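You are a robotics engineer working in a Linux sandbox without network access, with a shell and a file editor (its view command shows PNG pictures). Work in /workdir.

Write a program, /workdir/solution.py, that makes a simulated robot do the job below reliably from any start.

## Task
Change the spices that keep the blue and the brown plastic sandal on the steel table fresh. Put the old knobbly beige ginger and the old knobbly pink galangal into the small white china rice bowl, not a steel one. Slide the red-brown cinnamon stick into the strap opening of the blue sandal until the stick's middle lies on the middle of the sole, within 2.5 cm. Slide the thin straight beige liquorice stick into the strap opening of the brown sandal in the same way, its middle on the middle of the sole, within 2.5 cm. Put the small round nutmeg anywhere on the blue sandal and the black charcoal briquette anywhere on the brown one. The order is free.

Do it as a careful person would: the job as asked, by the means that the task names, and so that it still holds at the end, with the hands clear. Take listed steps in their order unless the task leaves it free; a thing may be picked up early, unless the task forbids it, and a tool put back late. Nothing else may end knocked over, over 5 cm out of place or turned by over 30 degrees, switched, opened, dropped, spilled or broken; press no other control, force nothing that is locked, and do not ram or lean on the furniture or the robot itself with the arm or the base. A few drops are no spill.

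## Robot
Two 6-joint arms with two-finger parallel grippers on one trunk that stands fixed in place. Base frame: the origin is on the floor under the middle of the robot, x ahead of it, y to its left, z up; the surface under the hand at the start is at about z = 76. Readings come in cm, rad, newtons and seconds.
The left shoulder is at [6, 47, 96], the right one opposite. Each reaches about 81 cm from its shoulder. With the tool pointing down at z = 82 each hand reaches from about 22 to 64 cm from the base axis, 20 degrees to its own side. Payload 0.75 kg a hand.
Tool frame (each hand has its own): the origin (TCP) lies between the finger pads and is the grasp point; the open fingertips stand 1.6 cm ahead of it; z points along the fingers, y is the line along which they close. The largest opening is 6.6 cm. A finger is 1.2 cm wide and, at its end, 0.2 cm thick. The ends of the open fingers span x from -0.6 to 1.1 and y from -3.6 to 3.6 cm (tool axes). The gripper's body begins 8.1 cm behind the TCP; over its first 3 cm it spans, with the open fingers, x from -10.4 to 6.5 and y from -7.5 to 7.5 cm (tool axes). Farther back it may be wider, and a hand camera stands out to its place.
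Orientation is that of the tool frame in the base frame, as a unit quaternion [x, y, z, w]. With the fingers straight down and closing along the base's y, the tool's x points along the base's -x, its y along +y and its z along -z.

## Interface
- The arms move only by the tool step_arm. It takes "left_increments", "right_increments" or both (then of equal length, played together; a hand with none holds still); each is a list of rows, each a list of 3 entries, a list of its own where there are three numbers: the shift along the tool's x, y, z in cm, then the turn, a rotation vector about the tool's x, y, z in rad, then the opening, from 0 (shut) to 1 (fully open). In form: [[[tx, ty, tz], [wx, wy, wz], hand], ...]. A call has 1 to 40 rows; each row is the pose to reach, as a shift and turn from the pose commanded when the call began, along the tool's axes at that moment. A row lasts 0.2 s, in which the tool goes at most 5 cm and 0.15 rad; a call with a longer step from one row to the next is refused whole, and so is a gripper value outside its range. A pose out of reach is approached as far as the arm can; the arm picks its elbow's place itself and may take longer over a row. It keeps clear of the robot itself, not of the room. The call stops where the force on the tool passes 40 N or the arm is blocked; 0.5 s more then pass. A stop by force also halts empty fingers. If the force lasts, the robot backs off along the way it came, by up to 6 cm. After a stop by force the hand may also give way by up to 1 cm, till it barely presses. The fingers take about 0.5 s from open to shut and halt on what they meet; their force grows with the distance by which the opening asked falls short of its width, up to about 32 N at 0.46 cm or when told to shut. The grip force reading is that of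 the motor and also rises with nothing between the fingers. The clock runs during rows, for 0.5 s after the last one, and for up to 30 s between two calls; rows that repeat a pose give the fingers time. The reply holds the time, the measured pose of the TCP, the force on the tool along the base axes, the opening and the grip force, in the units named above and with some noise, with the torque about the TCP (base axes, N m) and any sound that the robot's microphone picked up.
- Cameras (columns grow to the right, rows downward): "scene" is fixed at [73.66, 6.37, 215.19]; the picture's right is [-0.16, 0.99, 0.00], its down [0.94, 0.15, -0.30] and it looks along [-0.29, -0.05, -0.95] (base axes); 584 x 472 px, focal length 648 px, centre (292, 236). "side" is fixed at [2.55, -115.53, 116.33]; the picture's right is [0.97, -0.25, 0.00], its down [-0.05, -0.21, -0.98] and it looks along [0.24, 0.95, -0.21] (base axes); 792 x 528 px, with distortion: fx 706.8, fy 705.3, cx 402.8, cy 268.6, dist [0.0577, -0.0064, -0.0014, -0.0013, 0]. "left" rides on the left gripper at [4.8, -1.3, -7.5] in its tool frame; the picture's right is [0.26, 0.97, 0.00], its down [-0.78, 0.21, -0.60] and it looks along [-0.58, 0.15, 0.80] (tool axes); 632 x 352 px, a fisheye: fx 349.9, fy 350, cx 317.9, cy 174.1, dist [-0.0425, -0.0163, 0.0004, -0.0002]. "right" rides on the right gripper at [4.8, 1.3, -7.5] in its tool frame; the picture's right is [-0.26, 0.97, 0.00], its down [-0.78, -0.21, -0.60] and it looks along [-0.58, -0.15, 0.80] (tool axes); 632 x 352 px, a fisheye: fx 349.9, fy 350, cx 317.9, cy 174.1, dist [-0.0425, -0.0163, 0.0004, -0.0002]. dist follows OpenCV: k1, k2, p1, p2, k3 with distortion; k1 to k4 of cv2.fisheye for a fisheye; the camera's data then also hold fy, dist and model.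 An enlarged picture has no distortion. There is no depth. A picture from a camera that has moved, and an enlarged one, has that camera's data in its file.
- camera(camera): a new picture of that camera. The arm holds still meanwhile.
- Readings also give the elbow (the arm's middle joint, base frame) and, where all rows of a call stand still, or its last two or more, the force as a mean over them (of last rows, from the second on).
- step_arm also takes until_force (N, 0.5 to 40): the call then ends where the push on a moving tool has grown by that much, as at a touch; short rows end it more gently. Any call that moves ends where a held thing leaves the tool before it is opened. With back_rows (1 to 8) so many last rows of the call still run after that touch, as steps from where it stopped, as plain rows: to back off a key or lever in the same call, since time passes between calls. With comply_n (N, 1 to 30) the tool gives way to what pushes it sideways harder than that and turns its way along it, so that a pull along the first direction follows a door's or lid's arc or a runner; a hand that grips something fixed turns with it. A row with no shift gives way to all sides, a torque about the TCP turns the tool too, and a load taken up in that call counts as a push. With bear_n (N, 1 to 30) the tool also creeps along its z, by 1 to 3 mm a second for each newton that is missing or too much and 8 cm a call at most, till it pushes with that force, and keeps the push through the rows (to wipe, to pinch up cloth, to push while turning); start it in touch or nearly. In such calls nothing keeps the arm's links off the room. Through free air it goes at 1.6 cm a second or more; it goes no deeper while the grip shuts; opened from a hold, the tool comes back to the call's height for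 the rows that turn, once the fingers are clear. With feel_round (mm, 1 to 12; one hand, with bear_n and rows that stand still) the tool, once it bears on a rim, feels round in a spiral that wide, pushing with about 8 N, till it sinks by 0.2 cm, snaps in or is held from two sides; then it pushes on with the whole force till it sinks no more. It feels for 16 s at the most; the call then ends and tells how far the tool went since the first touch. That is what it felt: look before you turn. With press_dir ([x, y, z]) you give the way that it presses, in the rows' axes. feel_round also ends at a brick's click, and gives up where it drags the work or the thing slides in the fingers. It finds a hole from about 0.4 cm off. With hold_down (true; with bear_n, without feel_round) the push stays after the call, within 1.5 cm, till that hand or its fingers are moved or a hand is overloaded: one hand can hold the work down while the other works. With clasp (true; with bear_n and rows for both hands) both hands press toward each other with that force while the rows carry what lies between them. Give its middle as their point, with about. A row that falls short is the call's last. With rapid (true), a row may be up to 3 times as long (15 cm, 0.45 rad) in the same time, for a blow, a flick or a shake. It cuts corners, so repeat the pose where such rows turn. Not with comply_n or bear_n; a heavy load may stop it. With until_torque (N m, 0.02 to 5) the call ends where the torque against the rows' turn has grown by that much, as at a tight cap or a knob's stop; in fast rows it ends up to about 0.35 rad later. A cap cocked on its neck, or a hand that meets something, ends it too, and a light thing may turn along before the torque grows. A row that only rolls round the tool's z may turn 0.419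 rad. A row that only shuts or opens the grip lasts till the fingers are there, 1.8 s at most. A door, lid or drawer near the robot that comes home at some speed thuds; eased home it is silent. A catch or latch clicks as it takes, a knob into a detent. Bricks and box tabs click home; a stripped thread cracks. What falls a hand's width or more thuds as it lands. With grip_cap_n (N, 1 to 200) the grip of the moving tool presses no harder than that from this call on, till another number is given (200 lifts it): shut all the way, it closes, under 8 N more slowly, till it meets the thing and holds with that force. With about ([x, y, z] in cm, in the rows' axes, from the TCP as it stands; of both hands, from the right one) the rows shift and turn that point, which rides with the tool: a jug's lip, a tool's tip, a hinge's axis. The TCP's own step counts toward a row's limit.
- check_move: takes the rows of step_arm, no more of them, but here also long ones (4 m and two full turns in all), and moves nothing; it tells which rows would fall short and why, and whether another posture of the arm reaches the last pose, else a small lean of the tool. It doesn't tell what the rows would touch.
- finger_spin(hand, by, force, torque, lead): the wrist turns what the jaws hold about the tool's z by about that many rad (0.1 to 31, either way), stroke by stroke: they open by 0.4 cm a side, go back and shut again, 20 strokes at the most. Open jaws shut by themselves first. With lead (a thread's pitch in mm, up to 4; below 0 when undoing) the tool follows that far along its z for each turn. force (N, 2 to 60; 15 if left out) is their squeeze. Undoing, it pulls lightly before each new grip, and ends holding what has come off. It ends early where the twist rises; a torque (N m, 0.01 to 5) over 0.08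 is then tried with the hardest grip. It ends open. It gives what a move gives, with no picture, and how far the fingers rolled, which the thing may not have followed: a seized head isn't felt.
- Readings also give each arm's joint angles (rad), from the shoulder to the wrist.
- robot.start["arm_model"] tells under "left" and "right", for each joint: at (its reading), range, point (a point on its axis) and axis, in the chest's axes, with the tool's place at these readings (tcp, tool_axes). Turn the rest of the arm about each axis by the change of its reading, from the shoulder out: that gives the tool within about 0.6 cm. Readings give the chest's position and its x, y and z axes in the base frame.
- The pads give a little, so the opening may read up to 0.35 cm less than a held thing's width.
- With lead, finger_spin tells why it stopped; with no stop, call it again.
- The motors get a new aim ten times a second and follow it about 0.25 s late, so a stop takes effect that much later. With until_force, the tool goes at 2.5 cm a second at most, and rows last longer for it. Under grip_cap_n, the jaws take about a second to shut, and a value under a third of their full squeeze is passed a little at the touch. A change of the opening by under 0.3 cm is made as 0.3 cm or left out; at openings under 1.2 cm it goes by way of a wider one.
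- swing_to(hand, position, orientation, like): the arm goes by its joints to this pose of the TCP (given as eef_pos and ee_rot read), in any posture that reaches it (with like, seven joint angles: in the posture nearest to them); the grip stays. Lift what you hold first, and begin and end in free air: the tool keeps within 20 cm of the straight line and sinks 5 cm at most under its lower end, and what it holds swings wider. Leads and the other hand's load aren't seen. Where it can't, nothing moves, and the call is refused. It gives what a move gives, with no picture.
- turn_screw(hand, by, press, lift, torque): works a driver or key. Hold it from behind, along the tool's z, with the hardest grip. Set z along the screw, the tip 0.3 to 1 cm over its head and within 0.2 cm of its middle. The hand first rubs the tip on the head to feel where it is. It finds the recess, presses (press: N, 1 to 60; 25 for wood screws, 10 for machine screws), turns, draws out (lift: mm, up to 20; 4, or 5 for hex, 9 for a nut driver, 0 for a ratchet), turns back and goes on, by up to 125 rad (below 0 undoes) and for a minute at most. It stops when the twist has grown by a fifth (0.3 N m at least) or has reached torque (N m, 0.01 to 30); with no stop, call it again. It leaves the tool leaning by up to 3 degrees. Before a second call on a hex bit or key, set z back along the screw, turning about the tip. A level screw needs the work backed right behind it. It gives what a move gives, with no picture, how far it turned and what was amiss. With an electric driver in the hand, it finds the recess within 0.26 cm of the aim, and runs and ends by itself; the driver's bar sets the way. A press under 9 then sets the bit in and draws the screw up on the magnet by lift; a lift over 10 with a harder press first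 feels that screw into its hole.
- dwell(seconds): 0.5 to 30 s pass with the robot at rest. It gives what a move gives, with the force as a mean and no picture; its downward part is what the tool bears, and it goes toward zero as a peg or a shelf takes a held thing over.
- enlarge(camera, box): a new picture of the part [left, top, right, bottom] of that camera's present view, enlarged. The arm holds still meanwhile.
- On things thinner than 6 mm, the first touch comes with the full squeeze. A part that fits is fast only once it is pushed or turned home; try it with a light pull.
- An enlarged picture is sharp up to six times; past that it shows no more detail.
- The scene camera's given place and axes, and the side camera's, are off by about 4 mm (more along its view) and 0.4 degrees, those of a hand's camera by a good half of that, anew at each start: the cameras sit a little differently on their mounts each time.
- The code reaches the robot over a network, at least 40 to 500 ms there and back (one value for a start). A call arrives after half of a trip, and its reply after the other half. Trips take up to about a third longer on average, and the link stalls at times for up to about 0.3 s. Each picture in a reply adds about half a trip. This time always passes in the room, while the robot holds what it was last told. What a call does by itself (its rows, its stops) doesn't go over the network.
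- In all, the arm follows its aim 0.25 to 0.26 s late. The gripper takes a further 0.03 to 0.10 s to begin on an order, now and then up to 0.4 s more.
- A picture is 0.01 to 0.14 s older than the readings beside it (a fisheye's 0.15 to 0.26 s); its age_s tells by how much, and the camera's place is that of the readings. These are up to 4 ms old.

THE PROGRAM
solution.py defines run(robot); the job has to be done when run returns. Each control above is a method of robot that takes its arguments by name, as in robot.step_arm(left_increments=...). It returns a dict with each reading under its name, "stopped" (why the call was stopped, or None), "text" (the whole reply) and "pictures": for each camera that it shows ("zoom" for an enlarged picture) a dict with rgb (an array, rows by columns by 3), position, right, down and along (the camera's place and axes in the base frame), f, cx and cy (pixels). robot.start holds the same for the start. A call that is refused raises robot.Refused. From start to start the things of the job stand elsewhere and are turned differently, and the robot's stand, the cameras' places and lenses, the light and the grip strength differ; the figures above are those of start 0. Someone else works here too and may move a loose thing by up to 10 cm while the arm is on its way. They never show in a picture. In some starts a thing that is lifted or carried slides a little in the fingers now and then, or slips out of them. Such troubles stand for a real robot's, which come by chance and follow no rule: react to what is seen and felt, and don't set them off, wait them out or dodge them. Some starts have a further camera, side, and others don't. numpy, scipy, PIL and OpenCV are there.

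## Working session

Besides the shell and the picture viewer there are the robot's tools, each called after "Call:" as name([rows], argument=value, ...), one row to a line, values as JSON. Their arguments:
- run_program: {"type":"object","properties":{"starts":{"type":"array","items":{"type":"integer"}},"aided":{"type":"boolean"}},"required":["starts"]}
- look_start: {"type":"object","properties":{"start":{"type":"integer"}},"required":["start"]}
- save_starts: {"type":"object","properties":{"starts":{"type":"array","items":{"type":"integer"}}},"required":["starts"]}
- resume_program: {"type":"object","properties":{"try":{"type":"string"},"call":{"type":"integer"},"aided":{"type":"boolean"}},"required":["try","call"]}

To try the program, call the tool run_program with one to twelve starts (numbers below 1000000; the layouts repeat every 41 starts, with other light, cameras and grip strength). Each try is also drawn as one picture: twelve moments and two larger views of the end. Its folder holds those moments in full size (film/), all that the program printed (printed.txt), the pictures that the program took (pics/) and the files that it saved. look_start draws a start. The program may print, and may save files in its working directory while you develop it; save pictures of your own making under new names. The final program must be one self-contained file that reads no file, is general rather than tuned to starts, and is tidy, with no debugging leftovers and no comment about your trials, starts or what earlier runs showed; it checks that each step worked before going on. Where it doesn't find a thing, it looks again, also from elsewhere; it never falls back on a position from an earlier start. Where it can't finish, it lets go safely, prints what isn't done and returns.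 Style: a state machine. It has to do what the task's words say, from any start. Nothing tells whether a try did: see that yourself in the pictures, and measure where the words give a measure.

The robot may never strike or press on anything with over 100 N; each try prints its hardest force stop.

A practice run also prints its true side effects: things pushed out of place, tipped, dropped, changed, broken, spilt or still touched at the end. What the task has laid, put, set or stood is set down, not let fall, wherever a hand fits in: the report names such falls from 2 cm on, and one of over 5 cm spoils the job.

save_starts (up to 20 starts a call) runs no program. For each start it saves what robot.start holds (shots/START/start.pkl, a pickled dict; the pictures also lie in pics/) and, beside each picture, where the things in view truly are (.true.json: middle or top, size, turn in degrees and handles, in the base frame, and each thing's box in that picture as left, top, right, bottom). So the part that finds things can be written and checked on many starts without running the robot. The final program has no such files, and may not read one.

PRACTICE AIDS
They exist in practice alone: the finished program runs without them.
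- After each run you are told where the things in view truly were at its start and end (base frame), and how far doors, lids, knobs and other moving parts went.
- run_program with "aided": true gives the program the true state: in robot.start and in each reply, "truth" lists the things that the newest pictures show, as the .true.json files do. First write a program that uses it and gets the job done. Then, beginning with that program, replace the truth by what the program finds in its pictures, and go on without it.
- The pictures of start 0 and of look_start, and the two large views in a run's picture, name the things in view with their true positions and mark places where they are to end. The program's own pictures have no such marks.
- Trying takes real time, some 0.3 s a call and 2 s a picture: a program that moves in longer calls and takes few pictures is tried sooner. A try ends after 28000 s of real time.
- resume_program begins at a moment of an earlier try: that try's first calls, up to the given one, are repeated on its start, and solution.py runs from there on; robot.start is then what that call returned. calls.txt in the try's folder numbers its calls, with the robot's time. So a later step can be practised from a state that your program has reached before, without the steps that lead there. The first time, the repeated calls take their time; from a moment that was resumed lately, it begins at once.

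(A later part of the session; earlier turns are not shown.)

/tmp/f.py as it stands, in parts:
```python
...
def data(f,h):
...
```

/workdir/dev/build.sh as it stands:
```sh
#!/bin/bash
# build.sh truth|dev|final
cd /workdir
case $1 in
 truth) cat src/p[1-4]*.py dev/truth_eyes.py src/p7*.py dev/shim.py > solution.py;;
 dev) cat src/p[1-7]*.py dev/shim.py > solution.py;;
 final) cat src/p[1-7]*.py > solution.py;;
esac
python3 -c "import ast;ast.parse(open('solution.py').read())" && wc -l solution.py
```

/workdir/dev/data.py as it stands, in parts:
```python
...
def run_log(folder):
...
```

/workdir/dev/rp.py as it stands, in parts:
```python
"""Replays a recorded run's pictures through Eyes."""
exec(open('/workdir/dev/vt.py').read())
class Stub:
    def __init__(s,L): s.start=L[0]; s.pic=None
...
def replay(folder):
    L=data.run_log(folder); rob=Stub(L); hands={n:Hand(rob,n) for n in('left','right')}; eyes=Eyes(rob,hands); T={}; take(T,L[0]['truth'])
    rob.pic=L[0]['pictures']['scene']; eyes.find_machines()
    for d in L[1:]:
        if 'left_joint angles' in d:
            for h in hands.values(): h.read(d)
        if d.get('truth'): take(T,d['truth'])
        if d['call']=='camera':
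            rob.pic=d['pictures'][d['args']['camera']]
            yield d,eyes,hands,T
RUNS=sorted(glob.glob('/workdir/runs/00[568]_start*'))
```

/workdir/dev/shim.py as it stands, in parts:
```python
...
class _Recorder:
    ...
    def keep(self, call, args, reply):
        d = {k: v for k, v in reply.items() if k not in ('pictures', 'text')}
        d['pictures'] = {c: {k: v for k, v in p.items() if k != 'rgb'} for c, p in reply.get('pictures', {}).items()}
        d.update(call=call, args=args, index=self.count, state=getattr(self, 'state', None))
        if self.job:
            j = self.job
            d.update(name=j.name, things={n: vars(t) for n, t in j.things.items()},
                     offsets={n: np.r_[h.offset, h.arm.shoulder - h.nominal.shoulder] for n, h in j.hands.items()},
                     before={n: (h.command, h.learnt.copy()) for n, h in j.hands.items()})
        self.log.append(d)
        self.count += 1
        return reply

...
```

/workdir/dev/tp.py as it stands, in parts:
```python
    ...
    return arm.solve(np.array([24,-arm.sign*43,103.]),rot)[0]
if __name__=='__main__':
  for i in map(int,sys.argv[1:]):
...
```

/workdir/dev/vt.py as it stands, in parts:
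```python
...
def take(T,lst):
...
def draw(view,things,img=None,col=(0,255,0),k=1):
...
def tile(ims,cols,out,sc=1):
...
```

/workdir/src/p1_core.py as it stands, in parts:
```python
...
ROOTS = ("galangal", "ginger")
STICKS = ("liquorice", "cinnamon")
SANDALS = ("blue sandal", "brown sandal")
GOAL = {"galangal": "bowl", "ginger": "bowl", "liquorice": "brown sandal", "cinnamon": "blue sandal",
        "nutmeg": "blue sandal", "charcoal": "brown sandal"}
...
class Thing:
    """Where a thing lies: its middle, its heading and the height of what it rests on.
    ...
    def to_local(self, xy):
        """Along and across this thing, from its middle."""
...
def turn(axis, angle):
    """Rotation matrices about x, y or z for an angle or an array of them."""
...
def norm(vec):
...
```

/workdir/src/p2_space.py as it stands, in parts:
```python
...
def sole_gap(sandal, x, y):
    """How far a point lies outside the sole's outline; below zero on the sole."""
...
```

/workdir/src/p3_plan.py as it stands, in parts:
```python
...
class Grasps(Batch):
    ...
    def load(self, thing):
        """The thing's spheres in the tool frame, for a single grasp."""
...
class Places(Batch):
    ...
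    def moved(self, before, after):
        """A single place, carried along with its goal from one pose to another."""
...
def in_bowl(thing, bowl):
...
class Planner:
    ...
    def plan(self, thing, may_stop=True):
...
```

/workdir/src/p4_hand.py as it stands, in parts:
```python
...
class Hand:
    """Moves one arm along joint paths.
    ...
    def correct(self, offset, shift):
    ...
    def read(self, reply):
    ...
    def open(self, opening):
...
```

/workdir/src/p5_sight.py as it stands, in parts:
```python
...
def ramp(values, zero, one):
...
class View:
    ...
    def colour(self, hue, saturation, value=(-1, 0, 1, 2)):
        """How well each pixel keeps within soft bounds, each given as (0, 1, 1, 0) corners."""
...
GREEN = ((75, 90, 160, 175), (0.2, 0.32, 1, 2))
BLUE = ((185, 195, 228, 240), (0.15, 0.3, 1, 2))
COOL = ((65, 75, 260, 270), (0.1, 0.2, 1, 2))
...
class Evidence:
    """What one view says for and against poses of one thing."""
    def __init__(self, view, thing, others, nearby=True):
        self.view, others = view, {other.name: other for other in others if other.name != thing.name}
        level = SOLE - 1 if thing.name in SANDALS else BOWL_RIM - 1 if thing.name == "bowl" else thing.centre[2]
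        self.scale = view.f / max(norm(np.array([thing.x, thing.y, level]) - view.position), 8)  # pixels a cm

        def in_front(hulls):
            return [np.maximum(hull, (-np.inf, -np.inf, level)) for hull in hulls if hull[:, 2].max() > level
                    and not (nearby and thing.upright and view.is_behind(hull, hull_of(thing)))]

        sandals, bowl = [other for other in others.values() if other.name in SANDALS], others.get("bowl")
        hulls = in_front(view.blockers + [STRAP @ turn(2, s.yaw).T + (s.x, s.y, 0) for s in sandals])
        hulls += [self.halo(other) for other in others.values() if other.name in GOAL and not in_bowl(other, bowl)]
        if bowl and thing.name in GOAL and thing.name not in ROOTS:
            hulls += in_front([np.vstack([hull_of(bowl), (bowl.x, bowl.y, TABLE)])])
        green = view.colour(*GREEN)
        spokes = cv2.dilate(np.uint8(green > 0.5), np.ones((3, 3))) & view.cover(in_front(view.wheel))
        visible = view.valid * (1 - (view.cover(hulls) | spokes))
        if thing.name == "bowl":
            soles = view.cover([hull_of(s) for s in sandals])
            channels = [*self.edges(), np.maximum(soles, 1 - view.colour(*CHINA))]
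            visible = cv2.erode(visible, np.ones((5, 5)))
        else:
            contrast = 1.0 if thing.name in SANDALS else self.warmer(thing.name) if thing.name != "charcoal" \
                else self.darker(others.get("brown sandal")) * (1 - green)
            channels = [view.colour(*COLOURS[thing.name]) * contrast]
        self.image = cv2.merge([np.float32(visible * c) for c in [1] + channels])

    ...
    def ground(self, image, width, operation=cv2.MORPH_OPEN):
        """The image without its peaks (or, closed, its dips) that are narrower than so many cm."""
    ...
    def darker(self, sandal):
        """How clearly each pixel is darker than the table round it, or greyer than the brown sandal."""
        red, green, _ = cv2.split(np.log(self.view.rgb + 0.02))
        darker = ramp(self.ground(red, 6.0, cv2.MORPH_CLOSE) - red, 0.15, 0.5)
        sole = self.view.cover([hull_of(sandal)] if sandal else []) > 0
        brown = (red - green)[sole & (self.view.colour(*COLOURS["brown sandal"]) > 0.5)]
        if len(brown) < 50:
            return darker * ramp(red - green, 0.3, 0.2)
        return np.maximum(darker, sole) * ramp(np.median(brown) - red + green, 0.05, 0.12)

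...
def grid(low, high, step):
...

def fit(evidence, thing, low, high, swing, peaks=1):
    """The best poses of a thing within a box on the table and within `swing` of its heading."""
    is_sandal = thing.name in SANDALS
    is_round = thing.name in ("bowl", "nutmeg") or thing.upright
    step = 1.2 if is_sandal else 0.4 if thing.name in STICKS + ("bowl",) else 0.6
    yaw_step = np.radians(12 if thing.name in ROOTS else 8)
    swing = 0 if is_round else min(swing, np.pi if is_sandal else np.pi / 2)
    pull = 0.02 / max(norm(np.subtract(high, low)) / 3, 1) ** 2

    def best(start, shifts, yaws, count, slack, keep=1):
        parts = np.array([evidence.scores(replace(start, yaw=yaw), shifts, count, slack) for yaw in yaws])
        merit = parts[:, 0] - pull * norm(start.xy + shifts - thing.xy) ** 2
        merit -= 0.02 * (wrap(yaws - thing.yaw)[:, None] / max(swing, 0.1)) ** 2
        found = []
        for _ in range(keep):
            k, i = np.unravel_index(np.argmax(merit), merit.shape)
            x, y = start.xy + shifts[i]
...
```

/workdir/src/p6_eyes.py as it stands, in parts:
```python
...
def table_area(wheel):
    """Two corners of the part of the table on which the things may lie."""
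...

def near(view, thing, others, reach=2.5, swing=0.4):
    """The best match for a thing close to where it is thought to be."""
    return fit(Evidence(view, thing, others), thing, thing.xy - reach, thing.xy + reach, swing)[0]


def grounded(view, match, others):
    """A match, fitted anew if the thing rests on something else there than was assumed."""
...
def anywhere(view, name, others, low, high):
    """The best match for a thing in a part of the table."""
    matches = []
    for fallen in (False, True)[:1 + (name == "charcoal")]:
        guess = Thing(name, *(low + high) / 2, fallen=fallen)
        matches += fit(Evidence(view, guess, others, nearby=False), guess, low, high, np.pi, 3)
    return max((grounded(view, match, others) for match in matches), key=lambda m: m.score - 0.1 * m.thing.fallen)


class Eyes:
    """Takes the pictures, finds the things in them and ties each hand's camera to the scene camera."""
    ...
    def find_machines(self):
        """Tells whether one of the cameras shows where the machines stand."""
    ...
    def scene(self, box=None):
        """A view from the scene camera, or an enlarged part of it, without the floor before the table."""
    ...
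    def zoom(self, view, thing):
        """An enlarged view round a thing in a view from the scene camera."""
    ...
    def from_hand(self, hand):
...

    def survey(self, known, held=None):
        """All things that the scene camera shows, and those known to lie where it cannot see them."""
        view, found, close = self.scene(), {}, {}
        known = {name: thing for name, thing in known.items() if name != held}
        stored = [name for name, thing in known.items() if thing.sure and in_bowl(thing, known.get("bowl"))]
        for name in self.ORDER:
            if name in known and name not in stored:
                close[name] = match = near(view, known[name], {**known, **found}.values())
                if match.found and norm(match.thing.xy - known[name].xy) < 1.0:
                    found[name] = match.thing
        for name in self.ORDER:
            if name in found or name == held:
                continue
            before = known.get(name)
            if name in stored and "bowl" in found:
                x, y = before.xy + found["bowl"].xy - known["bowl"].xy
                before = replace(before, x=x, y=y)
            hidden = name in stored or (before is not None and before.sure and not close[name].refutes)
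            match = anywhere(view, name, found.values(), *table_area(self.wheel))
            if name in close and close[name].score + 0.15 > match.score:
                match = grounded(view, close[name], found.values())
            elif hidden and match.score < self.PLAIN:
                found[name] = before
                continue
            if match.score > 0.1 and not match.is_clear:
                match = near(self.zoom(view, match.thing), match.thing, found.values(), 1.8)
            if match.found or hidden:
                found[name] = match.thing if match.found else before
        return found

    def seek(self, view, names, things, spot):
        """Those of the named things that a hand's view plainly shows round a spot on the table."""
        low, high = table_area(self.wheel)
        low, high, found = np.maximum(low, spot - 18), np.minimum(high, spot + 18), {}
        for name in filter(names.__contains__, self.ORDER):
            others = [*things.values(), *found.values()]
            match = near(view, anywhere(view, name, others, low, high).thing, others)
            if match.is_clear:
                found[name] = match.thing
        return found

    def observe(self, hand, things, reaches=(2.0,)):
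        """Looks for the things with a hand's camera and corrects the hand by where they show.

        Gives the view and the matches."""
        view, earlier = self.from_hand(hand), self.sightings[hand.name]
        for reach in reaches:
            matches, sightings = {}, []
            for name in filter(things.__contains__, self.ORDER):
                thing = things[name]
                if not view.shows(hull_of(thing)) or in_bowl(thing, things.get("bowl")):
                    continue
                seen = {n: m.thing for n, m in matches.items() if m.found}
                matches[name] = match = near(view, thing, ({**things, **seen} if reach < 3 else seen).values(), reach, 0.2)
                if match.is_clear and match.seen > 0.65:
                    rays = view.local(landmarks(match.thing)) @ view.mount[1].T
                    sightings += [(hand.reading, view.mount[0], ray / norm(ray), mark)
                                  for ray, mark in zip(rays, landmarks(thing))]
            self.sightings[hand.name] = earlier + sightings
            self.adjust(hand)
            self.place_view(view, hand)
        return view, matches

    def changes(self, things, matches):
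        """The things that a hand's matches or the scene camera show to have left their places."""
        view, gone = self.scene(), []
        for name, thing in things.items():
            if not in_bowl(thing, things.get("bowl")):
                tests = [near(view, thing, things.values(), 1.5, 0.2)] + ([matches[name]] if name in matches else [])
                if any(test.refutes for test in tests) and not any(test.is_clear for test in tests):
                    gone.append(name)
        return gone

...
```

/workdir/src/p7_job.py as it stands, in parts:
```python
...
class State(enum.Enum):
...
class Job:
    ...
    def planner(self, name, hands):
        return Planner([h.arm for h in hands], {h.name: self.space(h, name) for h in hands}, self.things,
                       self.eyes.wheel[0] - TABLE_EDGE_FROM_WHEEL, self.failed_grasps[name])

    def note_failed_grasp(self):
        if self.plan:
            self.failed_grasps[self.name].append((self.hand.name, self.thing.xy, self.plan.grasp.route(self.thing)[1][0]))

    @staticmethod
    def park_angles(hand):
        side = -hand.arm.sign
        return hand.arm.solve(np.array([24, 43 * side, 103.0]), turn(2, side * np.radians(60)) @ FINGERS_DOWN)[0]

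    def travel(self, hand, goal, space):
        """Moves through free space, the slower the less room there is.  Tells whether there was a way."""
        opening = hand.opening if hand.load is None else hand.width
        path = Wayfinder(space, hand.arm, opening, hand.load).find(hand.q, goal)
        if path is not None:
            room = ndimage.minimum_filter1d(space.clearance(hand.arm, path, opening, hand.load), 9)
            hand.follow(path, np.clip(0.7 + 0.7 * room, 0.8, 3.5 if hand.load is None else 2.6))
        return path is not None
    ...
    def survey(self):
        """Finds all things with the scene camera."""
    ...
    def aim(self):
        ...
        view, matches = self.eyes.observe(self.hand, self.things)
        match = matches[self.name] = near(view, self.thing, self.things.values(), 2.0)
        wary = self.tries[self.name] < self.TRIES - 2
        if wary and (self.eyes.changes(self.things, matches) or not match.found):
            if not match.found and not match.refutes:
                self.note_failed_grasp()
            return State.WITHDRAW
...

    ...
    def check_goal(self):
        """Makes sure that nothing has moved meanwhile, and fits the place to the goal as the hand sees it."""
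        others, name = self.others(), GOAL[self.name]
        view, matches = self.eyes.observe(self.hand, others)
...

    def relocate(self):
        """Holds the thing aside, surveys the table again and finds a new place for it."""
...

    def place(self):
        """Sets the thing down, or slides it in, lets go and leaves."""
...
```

```bash
cd /workdir && cat > dev/sm.py <<'E'
"""Short account of recorded runs: sm.py folder..."""
exec(open('/workdir/dev/vt.py').read())
AB={'START':'','SURVEY':'s','CALIBRATE':'cal','SEARCH':'SEARCH','CHOOSE':'','APPROACH':'a','AIM':'i','GRASP':'g','CARRY':'c','CHECK_GOAL':'k','RELOCATE':'RELOC','PLACE':'p','CONFIRM':'','PUT_BACK':'BACK','LET_GO':'LETGO','WITHDRAW':'','NUDGE':'n'}
for f in sys.argv[1:]:
    L=pickle.load(open(f+'/log.pkl','rb')); out=''
    for l in open(f+'/states.txt'):
        w=l.split()
        if '->' not in l or not w[0].isdigit(): continue
        a,b=w[3].split('->')
        if a=='CHOOSE': out+=' | %s %s%s%s '%(w[0],w[4][:3],(':'+w[5]+w[-3]) if b=='APPROACH' else ':'+b,'*' if w[-1]=='True' else '')
        out+=AB.get(a,a)+('!' if b=='None' else '')
    print(f.split('/')[-1],out)
    if not L[0].get('truth'): continue
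    T={}; take(T,L[0]['truth']); P=dict(T); o=''
    for d in L[1:]:
        if d.get('truth'):
            take(T,d['truth'])
            for n,t in T.items():
                m=norm(t.xy-P[n].xy)
                if n!=d.get('name') and m>.5 or n in SANDALS+('bowl',) and m>.5: o+=' [%d %s %s %s %.1f]'%(d['index'],d['state'][:5],(d['name'] or '')[:3],n[:3],m)
                if m>.5: P[n]=t
    K={n:Thing(**t) for n,t in L[-1]['things'].items()}
    print('    moved:',o); print('    sticks',[T[GOAL[n]].to_local(T[n].xy).round(1).tolist() for n in STICKS],'belief',[K[GOAL[n]].to_local(K[n].xy).round(1).tolist() for n in STICKS if n in K and GOAL[n] in K],'on sole',[round(float(sole_gap(T[GOAL[n]],*T[n].xy)),1) for n in('nutmeg','charcoal')],'bowl',[round(float(norm(T[n].xy-T['bowl'].xy)),1) for n in ROOTS])
E
python3 dev/sm.py runs/010_*
```

```text
010_start0 scals | 19 gal:l1.9 aigckRELOCckps | 46 gin:r4.3* aig!LETGOs | 61 gin:r4.6* aigckps | 88 gin:l0.2 aigckRELOCckps | 114 liq:l0.2 aigckps | 143 cin:r0.1 aigckps | 173 cin:r0.2 aigckps | 206 nut:r0.0 aigckps | 236 cha:l1.7 ais | 242 cha:l1.7 ais | 249 cha:l1.7 ais | 255 cha:l1.7 ais | 261 cha:l1.7 ais | 268 cha:l1.7 aigckRELOCckps | 296 cha:FINISHED 
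    moved:  [161 PLACE cin blu 2.0]
    sticks [[1.1, 0.2], [0.4, -0.1]] belief [[1.2, 0.3], [0.5, -0.1]] on sole [-3.9, -3.4] bowl [0.9, 1.7]
010_start1 scals | 19 gal:l2.8 aigckRELOCckps | 49 gin:l0.8 aigckRELOCckps | 79 liq:l0.1 aigckps | 101 cin:r0.0 aigckps | 127 nut:r0.0 aigckps | 152 cha:l0.4 aigckRELOCckps | 186 cha:FINISHED 
    moved: 
    sticks [[0.2, 0.0], [0.5, 0.1]] belief [[0.0, -0.2], [0.5, 0.1]] on sole [-3.7, -3.7] bowl [0.4, 1.4]
010_start2 scals | 19 gal:l2.0 aigckRELOCckps | 47 gin:l1.2 aigckRELOCckps | 75 liq:l1.7 aigckps | 101 cin:r0.2 aigckps | 127 nut:l0.2 aigckps | 155 cha:l0.0 aigckRELOCckps | 181 cha:FINISHED 
    moved: 
    sticks [[-0.2, 0.0], [0.1, 0.1]] belief [[-0.3, -0.1], [0.6, 0.2]] on sole [-3.8, -3.8] bowl [0.4, 0.7]
010_start4 scals | 18 gal:l3.0 aigckRELOCckps | 45 gin:r7.0* aigckps | 74 gin:l1.9 aigckRELOCckps | 101 liq:l0.4 aigckps | 125 cin:r3.5 aigckps | 156 nut:r0.9 aigckps | 182 cha:l0.4 aigckRELOCckps | 212 gal:l9.7 aigs | 227 gal:l10.5 aigs | 241 gal:l12.5 aigs | 258 gal:l11.9 ais | 264 gal:l13.4* aigs | 277 gal:CHOOSE  | 277 gal:FINISHED 
    moved:  [120 PLACE liq bro 0.6] [222 GRASP gal liq 0.8] [222 GRASP gal cha 0.8] [252 GRASP gal cha 1.2] [253 GRASP gal cha 1.7] [253 GRASP gal bro 1.0] [268 GRASP gal cha 0.9] [272 GRASP gal cha 1.4] [273 GRASP gal liq 1.5] [273 GRASP gal cha 2.1] [273 GRASP gal bro 1.7]
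    sticks [[0.2, -0.8], [-0.0, -0.2]] belief [[-0.1, -0.6], [0.4, -0.4]] on sole [-3.7, -3.3] bowl [0.4, 1.7]
```

```bash
cd /workdir && cat > dev/rv.py <<'E'
"""Re-views a logged picture with the logged belief: rv.py folder:index[:name] ..."""
exec(open('/workdir/dev/rp.py').read())
def state_at(f,idx):
    L=data.run_log(f); rob=Stub(L); hands={n:Hand(rob,n) for n in('left','right')}; eyes=Eyes.__new__(Eyes)
    rob.start=dict(L[0],pictures={c:data.rgb(p) for c,p in L[0]['pictures'].items()}); eyes.__init__(rob,hands)
    rob.pic=[d for d in L if d['call']=='camera'][1]['pictures']['scene']; eyes.find_machines(); T={}
    for d in L[:idx+1]:
        if 'left_joint angles' in d:
            for h in hands.values(): h.read(d)
        if d.get('truth'): take(T,d['truth'])
    nx=L[min(idx+1,len(L)-1)]
    for n,h in hands.items(): h.correct(nx['offsets'][n][:6],nx['offsets'][n][6:]); h.load=d.get('loads',{}).get(n)
    K={n:Thing(**t) for n,t in d['things'].items()}; c=d['args']['camera']; rob.pic=d['pictures'][c]
    return d,eyes,hands,K,T,(eyes.scene() if c=='scene' else eyes.from_hand(hands[c]))
if __name__=='__main__':
  ims=[]
  for a in sys.argv[1:]:
    f,idx,*n=a.split(':'); d,eyes,hands,K,T,v=state_at('/workdir/runs/'+f,int(idx)); n=n[0] if n else d['name']
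    n=[m for m in Eyes.ORDER if m.startswith(n)][0]
    if d['state'] in('CHECK_GOAL','RELOCATE'): K.pop(d['name'])
    m=near(v,K[n],K.values(),2.0); e=Evidence(v,K[n],K.values())
    img=draw(v,[m.thing],draw(v,K.values(),col=(0,0,255))); cv2.putText(img,a+' q%.2f s%.2f'%(m.quality,m.seen),(5,20),0,.7,(0,0,255),2)
    E=e.image; ch=np.hypot(E[...,1],E[...,2]) if n=='bowl' else E[...,1]
    ims+=[img,np.uint8(np.clip(np.dstack([E[...,0]*100,ch*255,ch*255*(1-(E[...,3] if n=='bowl' else 0))]),0,255))]
    print(a,d['state'],{k[:3]:'%.1f/%.1f'%(x.quality,x.seen) for k in K for x in [near(v,K[k],K.values(),1.5,.2)] if x.seen>.2})
  tile(ims,4,'/workdir/view/a.png',.45)
E
sed -i "s/offsets={n: np.r_/loads={n: h.load for n, h in j.hands.items()}, offsets={n: np.r_/" dev/shim.py
grep -n -E "AIM|CHECK" runs/010_start0/states.txt | grep -v -- "->AIM\|->CHECK" | cut -c1-70 | tail -14; python3 dev/lg.py runs/010_start0 153 166; python3 dev/lg.py runs/010_start4 205 212
```

```text
60:148 t348 cpu0.4 AIM->GRASP cinnamon r [ 36.1 -24.3  83.6] w4.09
63:160 t374 cpu0.3 CHECK_GOAL->PLACE cinnamon r [ 50.6 -12.5  84.4] w1
70:179 t415 cpu0.4 AIM->GRASP cinnamon r [ 51.1 -11.7  85.5] w4.16
73:190 t434 cpu0.4 CHECK_GOAL->PLACE cinnamon r [ 52.6 -13.3  84.5] w1
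80:210 t473 cpu0.5 AIM->GRASP nutmeg r [26.8 -2.3 83.6] w4.79
83:220 t498 cpu0.4 CHECK_GOAL->PLACE nutmeg r [ 50.9 -13.2  85.3] w2.1
90:239 t532 cpu0.4 AIM->WITHDRAW charcoal l [46.7 14.2 87. ] w6.56
95:246 t548 cpu0.4 AIM->WITHDRAW charcoal l [46.8 14.  87.1] w6.56
100:252 t564 cpu0.4 AIM->WITHDRAW charcoal l [47.  13.8 87.1] w6.56
105:258 t580 cpu0.4 AIM->WITHDRAW charcoal l [47.1 13.9 87.3] w6.56
110:265 t597 cpu0.5 AIM->WITHDRAW charcoal l [46.6 13.9 87. ] w6.56
115:271 t614 cpu0.2 AIM->GRASP charcoal l [46.9 14.  87.1] w6.56
118:280 t629 cpu0.6 CHECK_GOAL->RELOCATE charcoal l [37.2  3.9 89. ] w
121:285 t639 cpu0.5 CHECK_GOAL->PLACE charcoal l [37.2  3.9 88.9] w3.5
153 GRASP r 3 last [ 0.2 -0.1  0.2] pos [ 36.98 -23.7   77.68] F [ 2.  4. 15.] w 4.12 1.2 q [ 0.6   0.52  1.86  0.12  0.88 -2.61] 
154 GRASP r 4 last [ 0.1 -0.2 -1.4] pos [ 36.97 -23.76  77.71] F [ 7.  5. -5.] w 4.09 0.2 q [ 0.6   0.52  1.86  0.11  0.88 -2.6 ] 
155 GRASP r 4 last [0. 0. 0.] pos [ 36.9  -23.83  77.73] F [ 2.  2. -0.] w 1.39 9.5 q [ 0.6   0.52  1.86  0.11  0.88 -2.61] 
156 GRASP r 10 last [ 0.4 -0.5 -6.9] pos [ 37.78 -23.64  83.89] F [-2.  0. -9.] w 1.39 9.1 q [ 0.59  0.4   1.8   0.1   1.05 -2.6 ] 
157 CARRY r 26 last [ 6.7 -6.4 -8.8] pos [ 45.93 -17.61  93.34] F [-15. -12.  -2.] w 1.39 9.6 q [ 0.65  0.51  1.26 -0.04  1.36 -0.72] 
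158 CARRY r 26 last [-6.3 -4.   9.1] pos [ 51.88 -12.08  84.88] F [4. 4. 6.] w 1.39 9.2 q [ 0.7   0.82  1.   -0.17  1.19  1.06] 
159 CHECK_GOAL camera {'camera': 'right'}
160 CHECK_GOAL camera {'camera': 'scene'}
161 PLACE r 26 last [-7.8  0.3  5.1] pos [ 59.68 -14.01  80.8 ] F [-16.  -8.   4.] w 1.38 9.9 q [ 0.6   1.19  0.43 -0.14  1.38  0.93] 
162 PLACE r 2 last [ 0.2 -0.1  0.5] pos [ 59.79 -14.15  80.51] F [-18. -11.   2.] w 1.38 9.4 q [ 0.59  1.19  0.43 -0.14  1.37  0.93] 
163 PLACE r 5 last [-0.8  0.2 -2.4] pos [ 59.77 -14.57  80.58] F [28. 20. -4.] w 1.38 9.6 q [ 0.59  1.18  0.44 -0.14  1.38  0.93] 
164 PLACE r 4 last [0.5 0.5 1.2] pos [ 60.19 -14.05  81.04] F [13.  7.  3.] w 1.38 10.1 q [ 0.59  1.18  0.44 -0.15  1.36  0.93] 
165 PLACE r 5 last [ 0.5 -1.   1.6] pos [ 59.82 -14.45  80.2 ] F [0. 2. 3.] w 1.38 9.6 q [ 0.59  1.18  0.46 -0.14  1.35  0.93] 
166 PLACE r 4 last [-0.   0.6 -0.4] pos [ 59.93 -14.32  80.27] F [-15. -12.   2.] w 1.38 9.1 q [ 0.59  1.19  0.44 -0.14  1.36  0.93] 
205 PLACE l 4 last [ 1.   0.3 -1.1] pos [52.98 10.87 84.6 ] F [-6.  5.  0.] w 3.83 14.2 q [ 0.72  0.68  1.36 -0.34  0.66 -2.47] 
206 PLACE l 2 last [0. 0. 0.] pos [52.98 10.87 84.6 ] F [ 1. -0. -0.] w 5.03 0.2 q [ 0.72  0.68  1.36 -0.34  0.66 -2.47] 
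207 PLACE l 12 last [ 1.3  0.3 -7.3] pos [50.95 11.28 90.62] F [ 14. -12.  -4.] w 5.03 0.0 q [ 0.74  0.53  1.42 -0.32  0.74 -2.48] 
208 CONFIRM camera {'camera': 'left'}
209 WITHDRAW l 24 last [  6.1 -15.2 -30.8] pos [ 45.18  29.16 120.76] F [11. -9.  9.] w 5.03 0.0 q [ 0.64 -0.12  1.41 -0.5   1.23 -0.44] 
210 WITHDRAW l 23 last [ 25.  -18.3  -1.9] pos [ 23.95  43.1  102.96] F [10. -3.  4.] w 5.03 0.0 q [ 0.18 -0.59  2.2   0.03  1.52  1.19] 
211 WITHDRAW swing_to {'hand': 'left', 'position': [23.980058454687537, 43.086330041684796, 103.3763075023279], 'like': [0.17930400683776584, -0.5961780477982214, 0.0, 2.194823857652714, 0.0317873615616391, 1.52681778875066, 1.1904961282386781], 'orientation': [-0.48475135392696206, 0.8744706078148555, -0.017401803598821593, -0.0038023894333114668]}
212 SURVEY camera {'camera': 'scene'}
```

```bash
cd /workdir && python3 dev/rv.py 010_start0:159:blue 010_start0:238 010_start0:239 010_start0:279:brown 010_start4:212:gal 010_start1:30:bowl 2>&1 | tail; grep -E "CHECK_GOAL->" runs/010_start1/states.txt | head -4
```

```text
010_start0:279:brown CHECK_GOAL {'blu': '0.3/0.3'}
010_start4:212:gal SURVEY {'blu': '1.0/1.0', 'bro': '1.0/0.9', 'bow': '0.7/0.5', 'liq': '0.9/0.6', 'cin': '0.8/0.6', 'nut': '0.7/1.0', 'gal': '0.5/0.8', 'gin': '0.9/0.7', 'cha': '0.9/1.0'}
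Traceback (most recent call last):
  File "/workdir/dev/rv.py", line 18, in <module>
    f,idx,*n=a.split(':'); d,eyes,hands,K,T,v=state_at('/workdir/runs/'+f,int(idx)); n=n[0] if n else d['name']
                                              ~~~~~~~~^^^^^^^^^^^^^^^^^^^^^^^^^^^^^
  File "/workdir/dev/rv.py", line 13, in state_at
    K={n:Thing(**t) for n,t in d['things'].items()}; c=d['args']['camera']; rob.pic=d['pictures'][c]
                                                       ~~~~~~~~~^^^^^^^^^^
KeyError: 'camera'
33 t96 cpu0.8 CHECK_GOAL->RELOCATE galangal l [41.4 25.8 87.6] w2.32
38 t115 cpu0.7 CHECK_GOAL->PLACE galangal l [41.4 25.7 87.4] w2.32
63 t177 cpu0.6 CHECK_GOAL->RELOCATE ginger l [41.4 25.1 88.3] w2.81
68 t194 cpu0.6 CHECK_GOAL->PLACE ginger l [41.3 25.2 88.1] w2.81
```

```bash
cd /workdir && python3 dev/rv.py 010_start0:159:blue 010_start0:238 010_start0:239 010_start0:279:brown 010_start4:212:gal 010_start1:32:bowl 010_start1:62:bowl 010_start1:33:bowl 2>&1 | tail
```

```text
010_start0:159:blue CHECK_GOAL {'blu': '1.0/0.3'}
010_start0:238 AIM {'cha': '0.1/0.4'}
010_start0:239 AIM {'bro': '0.7/0.7', 'bow': '0.7/0.7', 'liq': '0.5/0.4', 'cha': '0.5/1.0', 'nut': '0.9/1.0', 'blu': '0.9/1.0', 'cin': '0.8/0.6', 'gal': '0.7/0.5', 'gin': '0.8/1.0'}
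010_start0:279:brown CHECK_GOAL {'blu': '0.3/0.3'}
010_start4:212:gal SURVEY {'blu': '1.0/1.0', 'bro': '1.0/0.9', 'bow': '0.7/0.5', 'liq': '0.9/0.6', 'cin': '0.8/0.6', 'nut': '0.7/1.0', 'gal': '0.5/0.8', 'gin': '0.9/0.7', 'cha': '0.9/1.0'}
010_start1:32:bowl CHECK_GOAL {'bro': '1.0/0.4', 'bow': '0.5/0.4', 'liq': '0.8/0.8', 'cha': '0.6/1.0'}
010_start1:62:bowl CHECK_GOAL {'bro': '1.0/0.4', 'bow': '0.2/0.4', 'liq': '0.7/0.5', 'cha': '0.5/1.0', 'gal': '-0.2/0.6'}
010_start1:33:bowl CHECK_GOAL {'blu': '0.8/1.0', 'bro': '1.0/1.0', 'liq': '0.8/1.0', 'cin': '0.9/1.0', 'gin': '0.8/1.0', 'cha': '1.0/1.0', 'nut': '1.0/1.0'}
```

View /workdir/view/a.png

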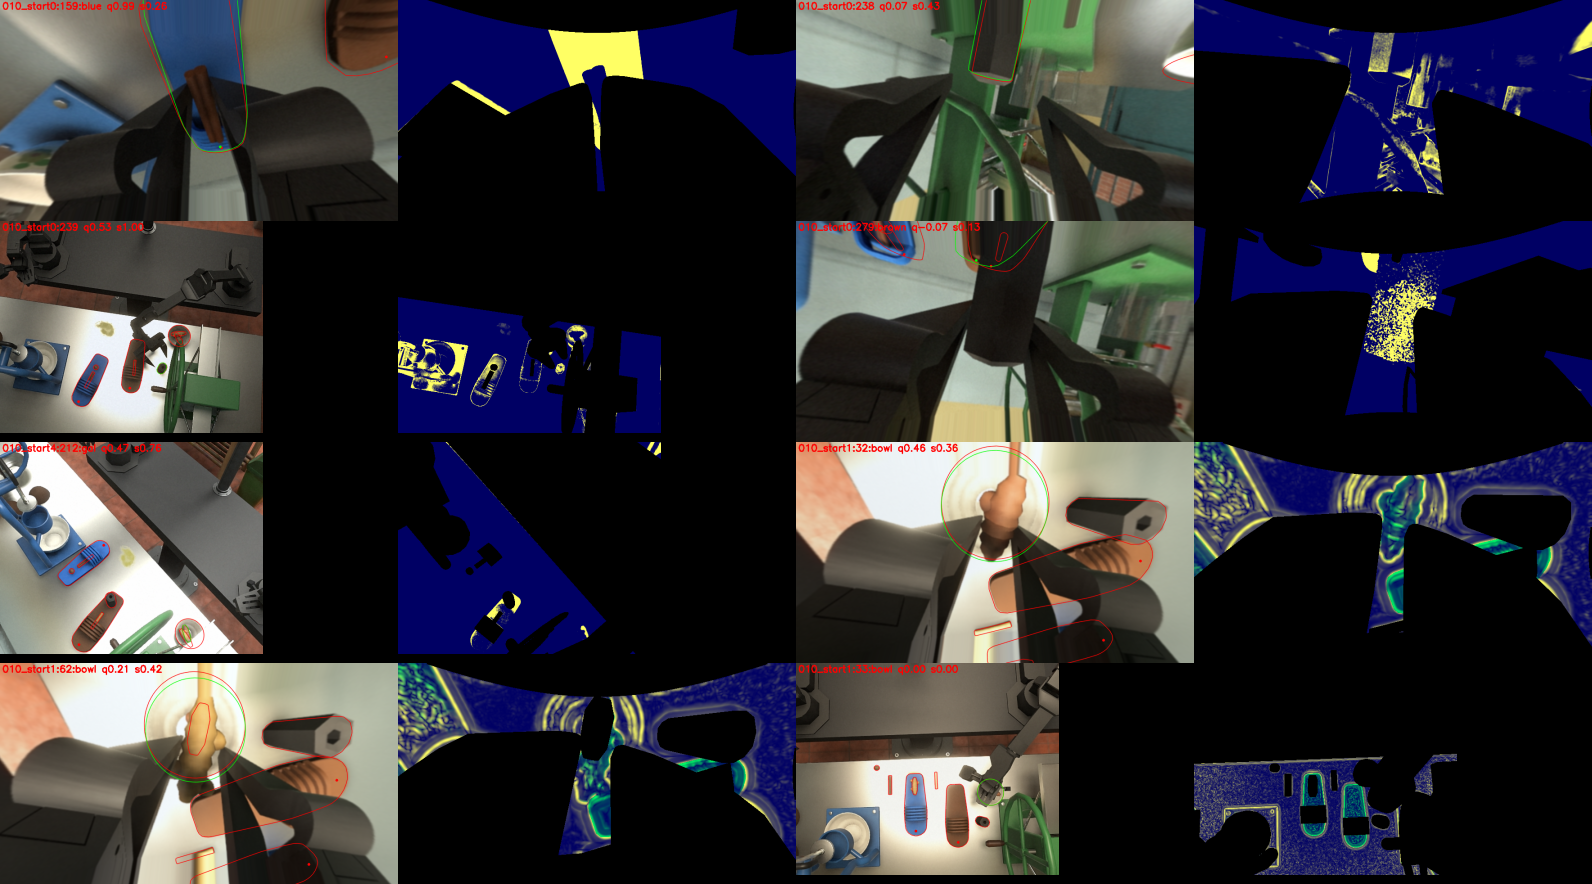

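```bash
cd /workdir && python3 - <<'E'
p='src/p5_sight.py'; s=open(p).read()
s=s.replace('''def fit(evidence, thing, low, high, swing, peaks=1):
    """The best poses of a thing within a box on the table and within `swing` of its heading."""''','''def fit(evidence, thing, low, high, swing, peaks=1, pull=0.0):
    """The best poses of a thing within a box on the table and within `swing` of its heading.

    Each square cm away from where the thing is thought to be costs `pull`."""''')
s=s.replace("    pull = 0.02 / max(norm(np.subtract(high, low)) / 3, 1) ** 2\n","")
s=s.replace('''        red, green, _ = cv2.split(np.log(self.view.rgb + 0.02))
        darker = ramp(self.ground(red, 6.0, cv2.MORPH_CLOSE) - red, 0.15, 0.5)
''','''        (red, green, _), light = cv2.split(np.log(self.view.rgb + 0.02)), np.log(self.view.value + 0.02)
        darker = ramp(self.ground(light, 7.0, cv2.MORPH_CLOSE) - light, 0.15, 0.5) * (1 - self.view.colour(*DEEP_GREEN))
''')
s=s.replace('''self.darker(others.get("brown sandal")) * (1 - green)''','''self.darker(others.get("brown sandal"))''')
s=s.replace('''        green = view.colour(*GREEN)
        spokes = cv2.dilate(np.uint8(green > 0.5), np.ones((3, 3)))''','''        spokes = cv2.dilate(np.uint8(view.colour(*GREEN) > 0.5), np.ones((3, 3)))''')
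s=s.replace("BLUE = ((185","DEEP_GREEN = (GREEN[0], (0.33, 0.45, 1, 2))\nBLUE = ((185")
open(p,'w').write(s)

p='src/p6_eyes.py'; s=open(p).read()
s=s.replace('''def near(view, thing, others, reach=2.5, swing=0.4):
    """The best match for a thing close to where it is thought to be."""
    return fit(Evidence(view, thing, others), thing, thing.xy - reach, thing.xy + reach, swing)[0]
''','''def near(view, thing, others, reach=2.5, swing=0.4, pull=0.004):
    """The best match for a thing close to where it is thought to be."""
    return fit(Evidence(view, thing, others), thing, thing.xy - reach, thing.xy + reach, swing, pull=pull)[0]


def stands_still(views, thing, others):
    """Whether these views together show a thing where it was, and clearly better than a little way off."""
    shifts, total = grid((-10, -10), (10, 10), 0.4), 0.0
    side = round(len(shifts) ** 0.5)
    for view in views:
        scores, _ = Evidence(view, thing, others).scores(thing, shifts, 48, 0.4)
        total += ndimage.maximum_filter(scores.reshape(side, side), 5).ravel()
    return total[norm(shifts) < 0.1].max() > total[norm(shifts) > 4].max() + 0.03


def collides(thing, others):
    """Whether a small thing in this pose would lie partly inside another one."""
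    def balls(t):
        return t.centre + t.balls()[:, :3] @ turn(2, t.yaw).T, t.balls()[:, 3]

    if thing.name not in GOAL or any(other.name == "bowl" and in_bowl(thing, other) for other in others):
        return False
    centres, radii = balls(thing)
    return any(np.any(norm(centres[:, None] - c) < radii[:, None] + r - 0.9)
               for c, r in (balls(other) for other in others if other.name in GOAL and other.name != thing.name))
''')
s=s.replace('''    return max((grounded(view, match, others) for match in matches), key=lambda m: m.score - 0.1 * m.thing.fallen)''','''    matches = [grounded(view, match, others) for match in matches]
    matches = [replace(match, score=0.0) if collides(match.thing, others) else match for match in matches]
    return max(matches, key=lambda match: match.score - 0.1 * match.thing.fallen)''')
old=s[s.index("    def survey(self, known"):s.index("    def seek(self")]
new='''    def survey(self, known, held=None):
        """All things that the scene camera shows, and those known to lie where it cannot see them."""
        view, found = self.scene(), {}
        known = {name: thing for name, thing in known.items() if name != held}
        for name in filter(known.__contains__, self.ORDER):
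            match = near(view, known[name], {**known, **found}.values())
            if match.is_clear and norm(match.thing.xy - known[name].xy) < 1.0:
                found[name] = match.thing
        for name in self.ORDER:
            if name not in found and name != held:
                before = known.get(name)
                if before and "bowl" in found and in_bowl(before, known.get("bowl")):
                    x, y = before.xy + found["bowl"].xy - known["bowl"].xy
                    before = replace(before, x=x, y=y)
                thing = self.find(view, name, before, found)
                if thing:
                    found[name] = thing
        return found

    def find(self, view, name, before, others):
        """A thing in a view from the scene camera, be it near its last pose or elsewhere, or None.

        A thing that was seen before is taken to be still there as long as its place is hidden."""
        stored, others = before and before.sure and in_bowl(before, others.get("bowl")), others.values()
        close = before and near(view, before, others, swing=np.pi / 2 if name in ROOTS else 0.4)
        if stored and not close.refutes:
            return before
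        hidden = stored or (before and before.sure and not close.refutes)
        match = anywhere(view, name, others, *table_area(self.wheel))
        if close and close.score + 0.15 > match.score:
            match = grounded(view, close, others)
        elif hidden and match.score < self.PLAIN:
            return before
        if match.score > 0.1 and not match.is_clear:
            match = near(self.zoom(view, match.thing), match.thing, others, 1.8)
        return match.thing if match.found else before if hidden else None

'''
s=s.replace(old,new)
s=s.replace('''    def changes(self, things, matches):
        """The things that a hand's matches or the scene camera show to have left their places."""
        view, gone = self.scene(), []
''','''    @staticmethod
    def changes(view, things, matches):
        """The things that a view or a hand's matches show to have left their places."""
        gone = []
''')
s=s.replace("matches[name] = match = near(view, thing, ({**things, **seen} if reach < 3 else seen).values(), reach, 0.2)","others = ({**things, **seen} if reach < 3 else seen).values()\n                matches[name] = match = near(view, thing, others, reach, 0.2, 0.04 / reach ** 2)")
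open(p,'w').write(s)

p='src/p7_job.py'; s=open(p).read()
s=s.replace("near(view, self.thing, self.things.values(), 2.0)\n        wary","near(view, self.thing, self.things.values(), 2.0, pull=0.025)\n        wary")
s=s.replace("self.eyes.changes(self.things, matches)","self.eyes.changes(self.eyes.scene(), self.things, matches)")
old=s[s.index("        others, name = self.others(), GOAL[self.name]"):s.index("    def relocate")]
new='''        others, goal = self.others(), self.things[GOAL[self.name]]
        (view, matches), scene = self.eyes.observe(self.hand, others), self.eyes.scene()
        if not self.relocations and (self.eyes.changes(scene, others, matches) or not (
                self.plan.is_stop or stands_still([view, scene], goal, others.values()))):
            return State.RELOCATE
        match = near(view, goal, others.values(), 1.5, 0.15, pull=0.06)
        if match.found and not self.plan.is_stop:
            self.plan.place, self.things[goal.name] = self.plan.place.moved(goal, match.thing), match.thing
        return State.PLACE

'''
s=s.replace(old,new)
open(p,'w').write(s)
E
cat > /tmp/t9.py <<'E'
exec(open('/workdir/dev/rv.py').read().split("if __name__")[0])
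for f in sys.argv[1:]:
    L=data.run_log(f); out=''
    for i,d in enumerate(L):
        if d['call']!='camera' or d['args']['camera']=='scene': continue
        if d['state']=='AIM' and d['name']=='charcoal':
            d,eyes,hands,K,T,v=state_at(f,i); m=near(v,K['charcoal'],K.values(),2,pull=.025); out+=' cha q%.1f s%.1f d%.1f;'%(m.quality,m.seen,norm(m.thing.xy-K['charcoal'].xy))
        if d['state']=='CHECK_GOAL':
            n=d['name']; vs=[]
            for j in (i,i+1):
                d,eyes,hands,K,T,v=state_at(f,j); h=hands[L[i]['args']['camera']]
                if 'loads' not in d:
                    t=T[n]; md=np.median([K[k].xy-T[k].xy for k in K if k!=n],0); pos,rot=h.pose; b=t.balls(); P=t.centre+np.append(md,0)+b[:,:3]@turn(2,t.yaw).T; h.load=np.column_stack([(P-pos)@rot,b[:,3]])
                vs.append(eyes.scene() if j>i else eyes.from_hand(h))
            K.pop(n); g=K[GOAL[n]]; m=near(vs[0],g,K.values(),1.5,.15,.06)
            fake=sum(stands_still(vs,replace(g,x=g.x+r*np.cos(a+g.yaw),y=g.y+r*np.sin(a+g.yaw)),K.values()) for r in(3,6) for a in np.arange(4)*np.pi/2)
            out+=' %s %s f%d q%.1f s%.1f %s;'%(n[:3],'Y' if stands_still(vs,g,K.values()) else 'N',fake,m.quality,m.seen,g.to_local(m.thing.xy).round(1) if m.found else '')
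    print(f[-10:],out)
E
python3 /tmp/t9.py runs/010_start0 runs/010_start1 & python3 /tmp/t9.py runs/010_start2 runs/010_start4; wait
```

```text
010_start2  gal Y f0 q0.7 s0.3 ; gal Y f0 q0.6 s0.3 ; gin Y f0 q0.7 s0.3 ; gin Y f0 q0.6 s0.3 ; liq Y f0 q1.0 s0.3 [0. 0.]; cin Y f0 q1.0 s0.3 [0.1 0. ]; nut Y f0 q1.0 s0.4 [0.3 0.2]; cha q1.0 s0.8 d0.3; cha Y f0 q0.2 s0.0 ; cha Y f0 q0.2 s0.0 ;
010_start4  gal Y f0 q0.7 s0.3 ; gal Y f0 q0.7 s0.3 ; gin Y f0 q0.0 s0.0 ; gin Y f0 q0.7 s0.3 [-0.4  0.3]; gin Y f0 q0.7 s0.3 [-0.3  0.4]; liq Y f0 q1.0 s0.3 [ 0.1 -0. ]; cin Y f0 q1.0 s0.2 [-0.1  0.1]; nut Y f0 q1.0 s0.5 [0.7 0.1]; cha q1.0 s1.0 d0.3; cha Y f0 q0.9 s0.2 ; cha Y f0 q1.0 s0.2 ;
010_start0  gal Y f0 q0.6 s0.3 ; gal Y f0 q0.7 s0.3 ; gin Y f0 q0.1 s0.0 ; gin Y f0 q0.6 s0.3 ; gin Y f0 q0.6 s0.3 ; liq Y f0 q1.0 s0.3 [-0.1 -0. ]; cin Y f0 q1.0 s0.2 ; cin Y f0 q1.0 s0.2 [-0.   0.1]; nut Y f0 q1.0 s0.3 [ 0.6 -0.1]; cha q0.6 s0.4 d0.8; cha q0.7 s0.4 d1.0; cha q0.6 s0.5 d0.4; cha q0.5 s0.4 d0.6; cha q0.6 s0.5 d0.3; cha q0.6 s0.4 d0.8; cha Y f0 q0.1 s0.0 ; cha Y f0 q-0.0 s0.0 ;
010_start1  gal N f0 q0.5 s0.3 ; gal N f0 q0.5 s0.3 ; gin N f0 q0.6 s0.3 ; gin N f0 q0.6 s0.3 ; liq Y f0 q1.0 s0.2 [-0.2  0.1]; cin Y f0 q1.0 s0.2 [-0.3  0.1]; nut Y f0 q1.0 s0.5 [ 1.  -0.2]; cha q0.9 s1.0 d0.1; cha Y f0 q0.8 s0.2 ; cha Y f0 q0.8 s0.2 ;
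```

```bash
cd /workdir && sed -i 's/        if match.found and not self.plan.is_stop:/        if match.quality > 0.55 and not self.plan.is_stop:/' src/p7_job.py && dev/build.sh dev && (OMP_NUM_THREADS=1 nohup python3 dev/tp.py $(seq 0 30) > /tmp/tp_all.txt 2>&1 &)
```

```text
2058 solution.py
```

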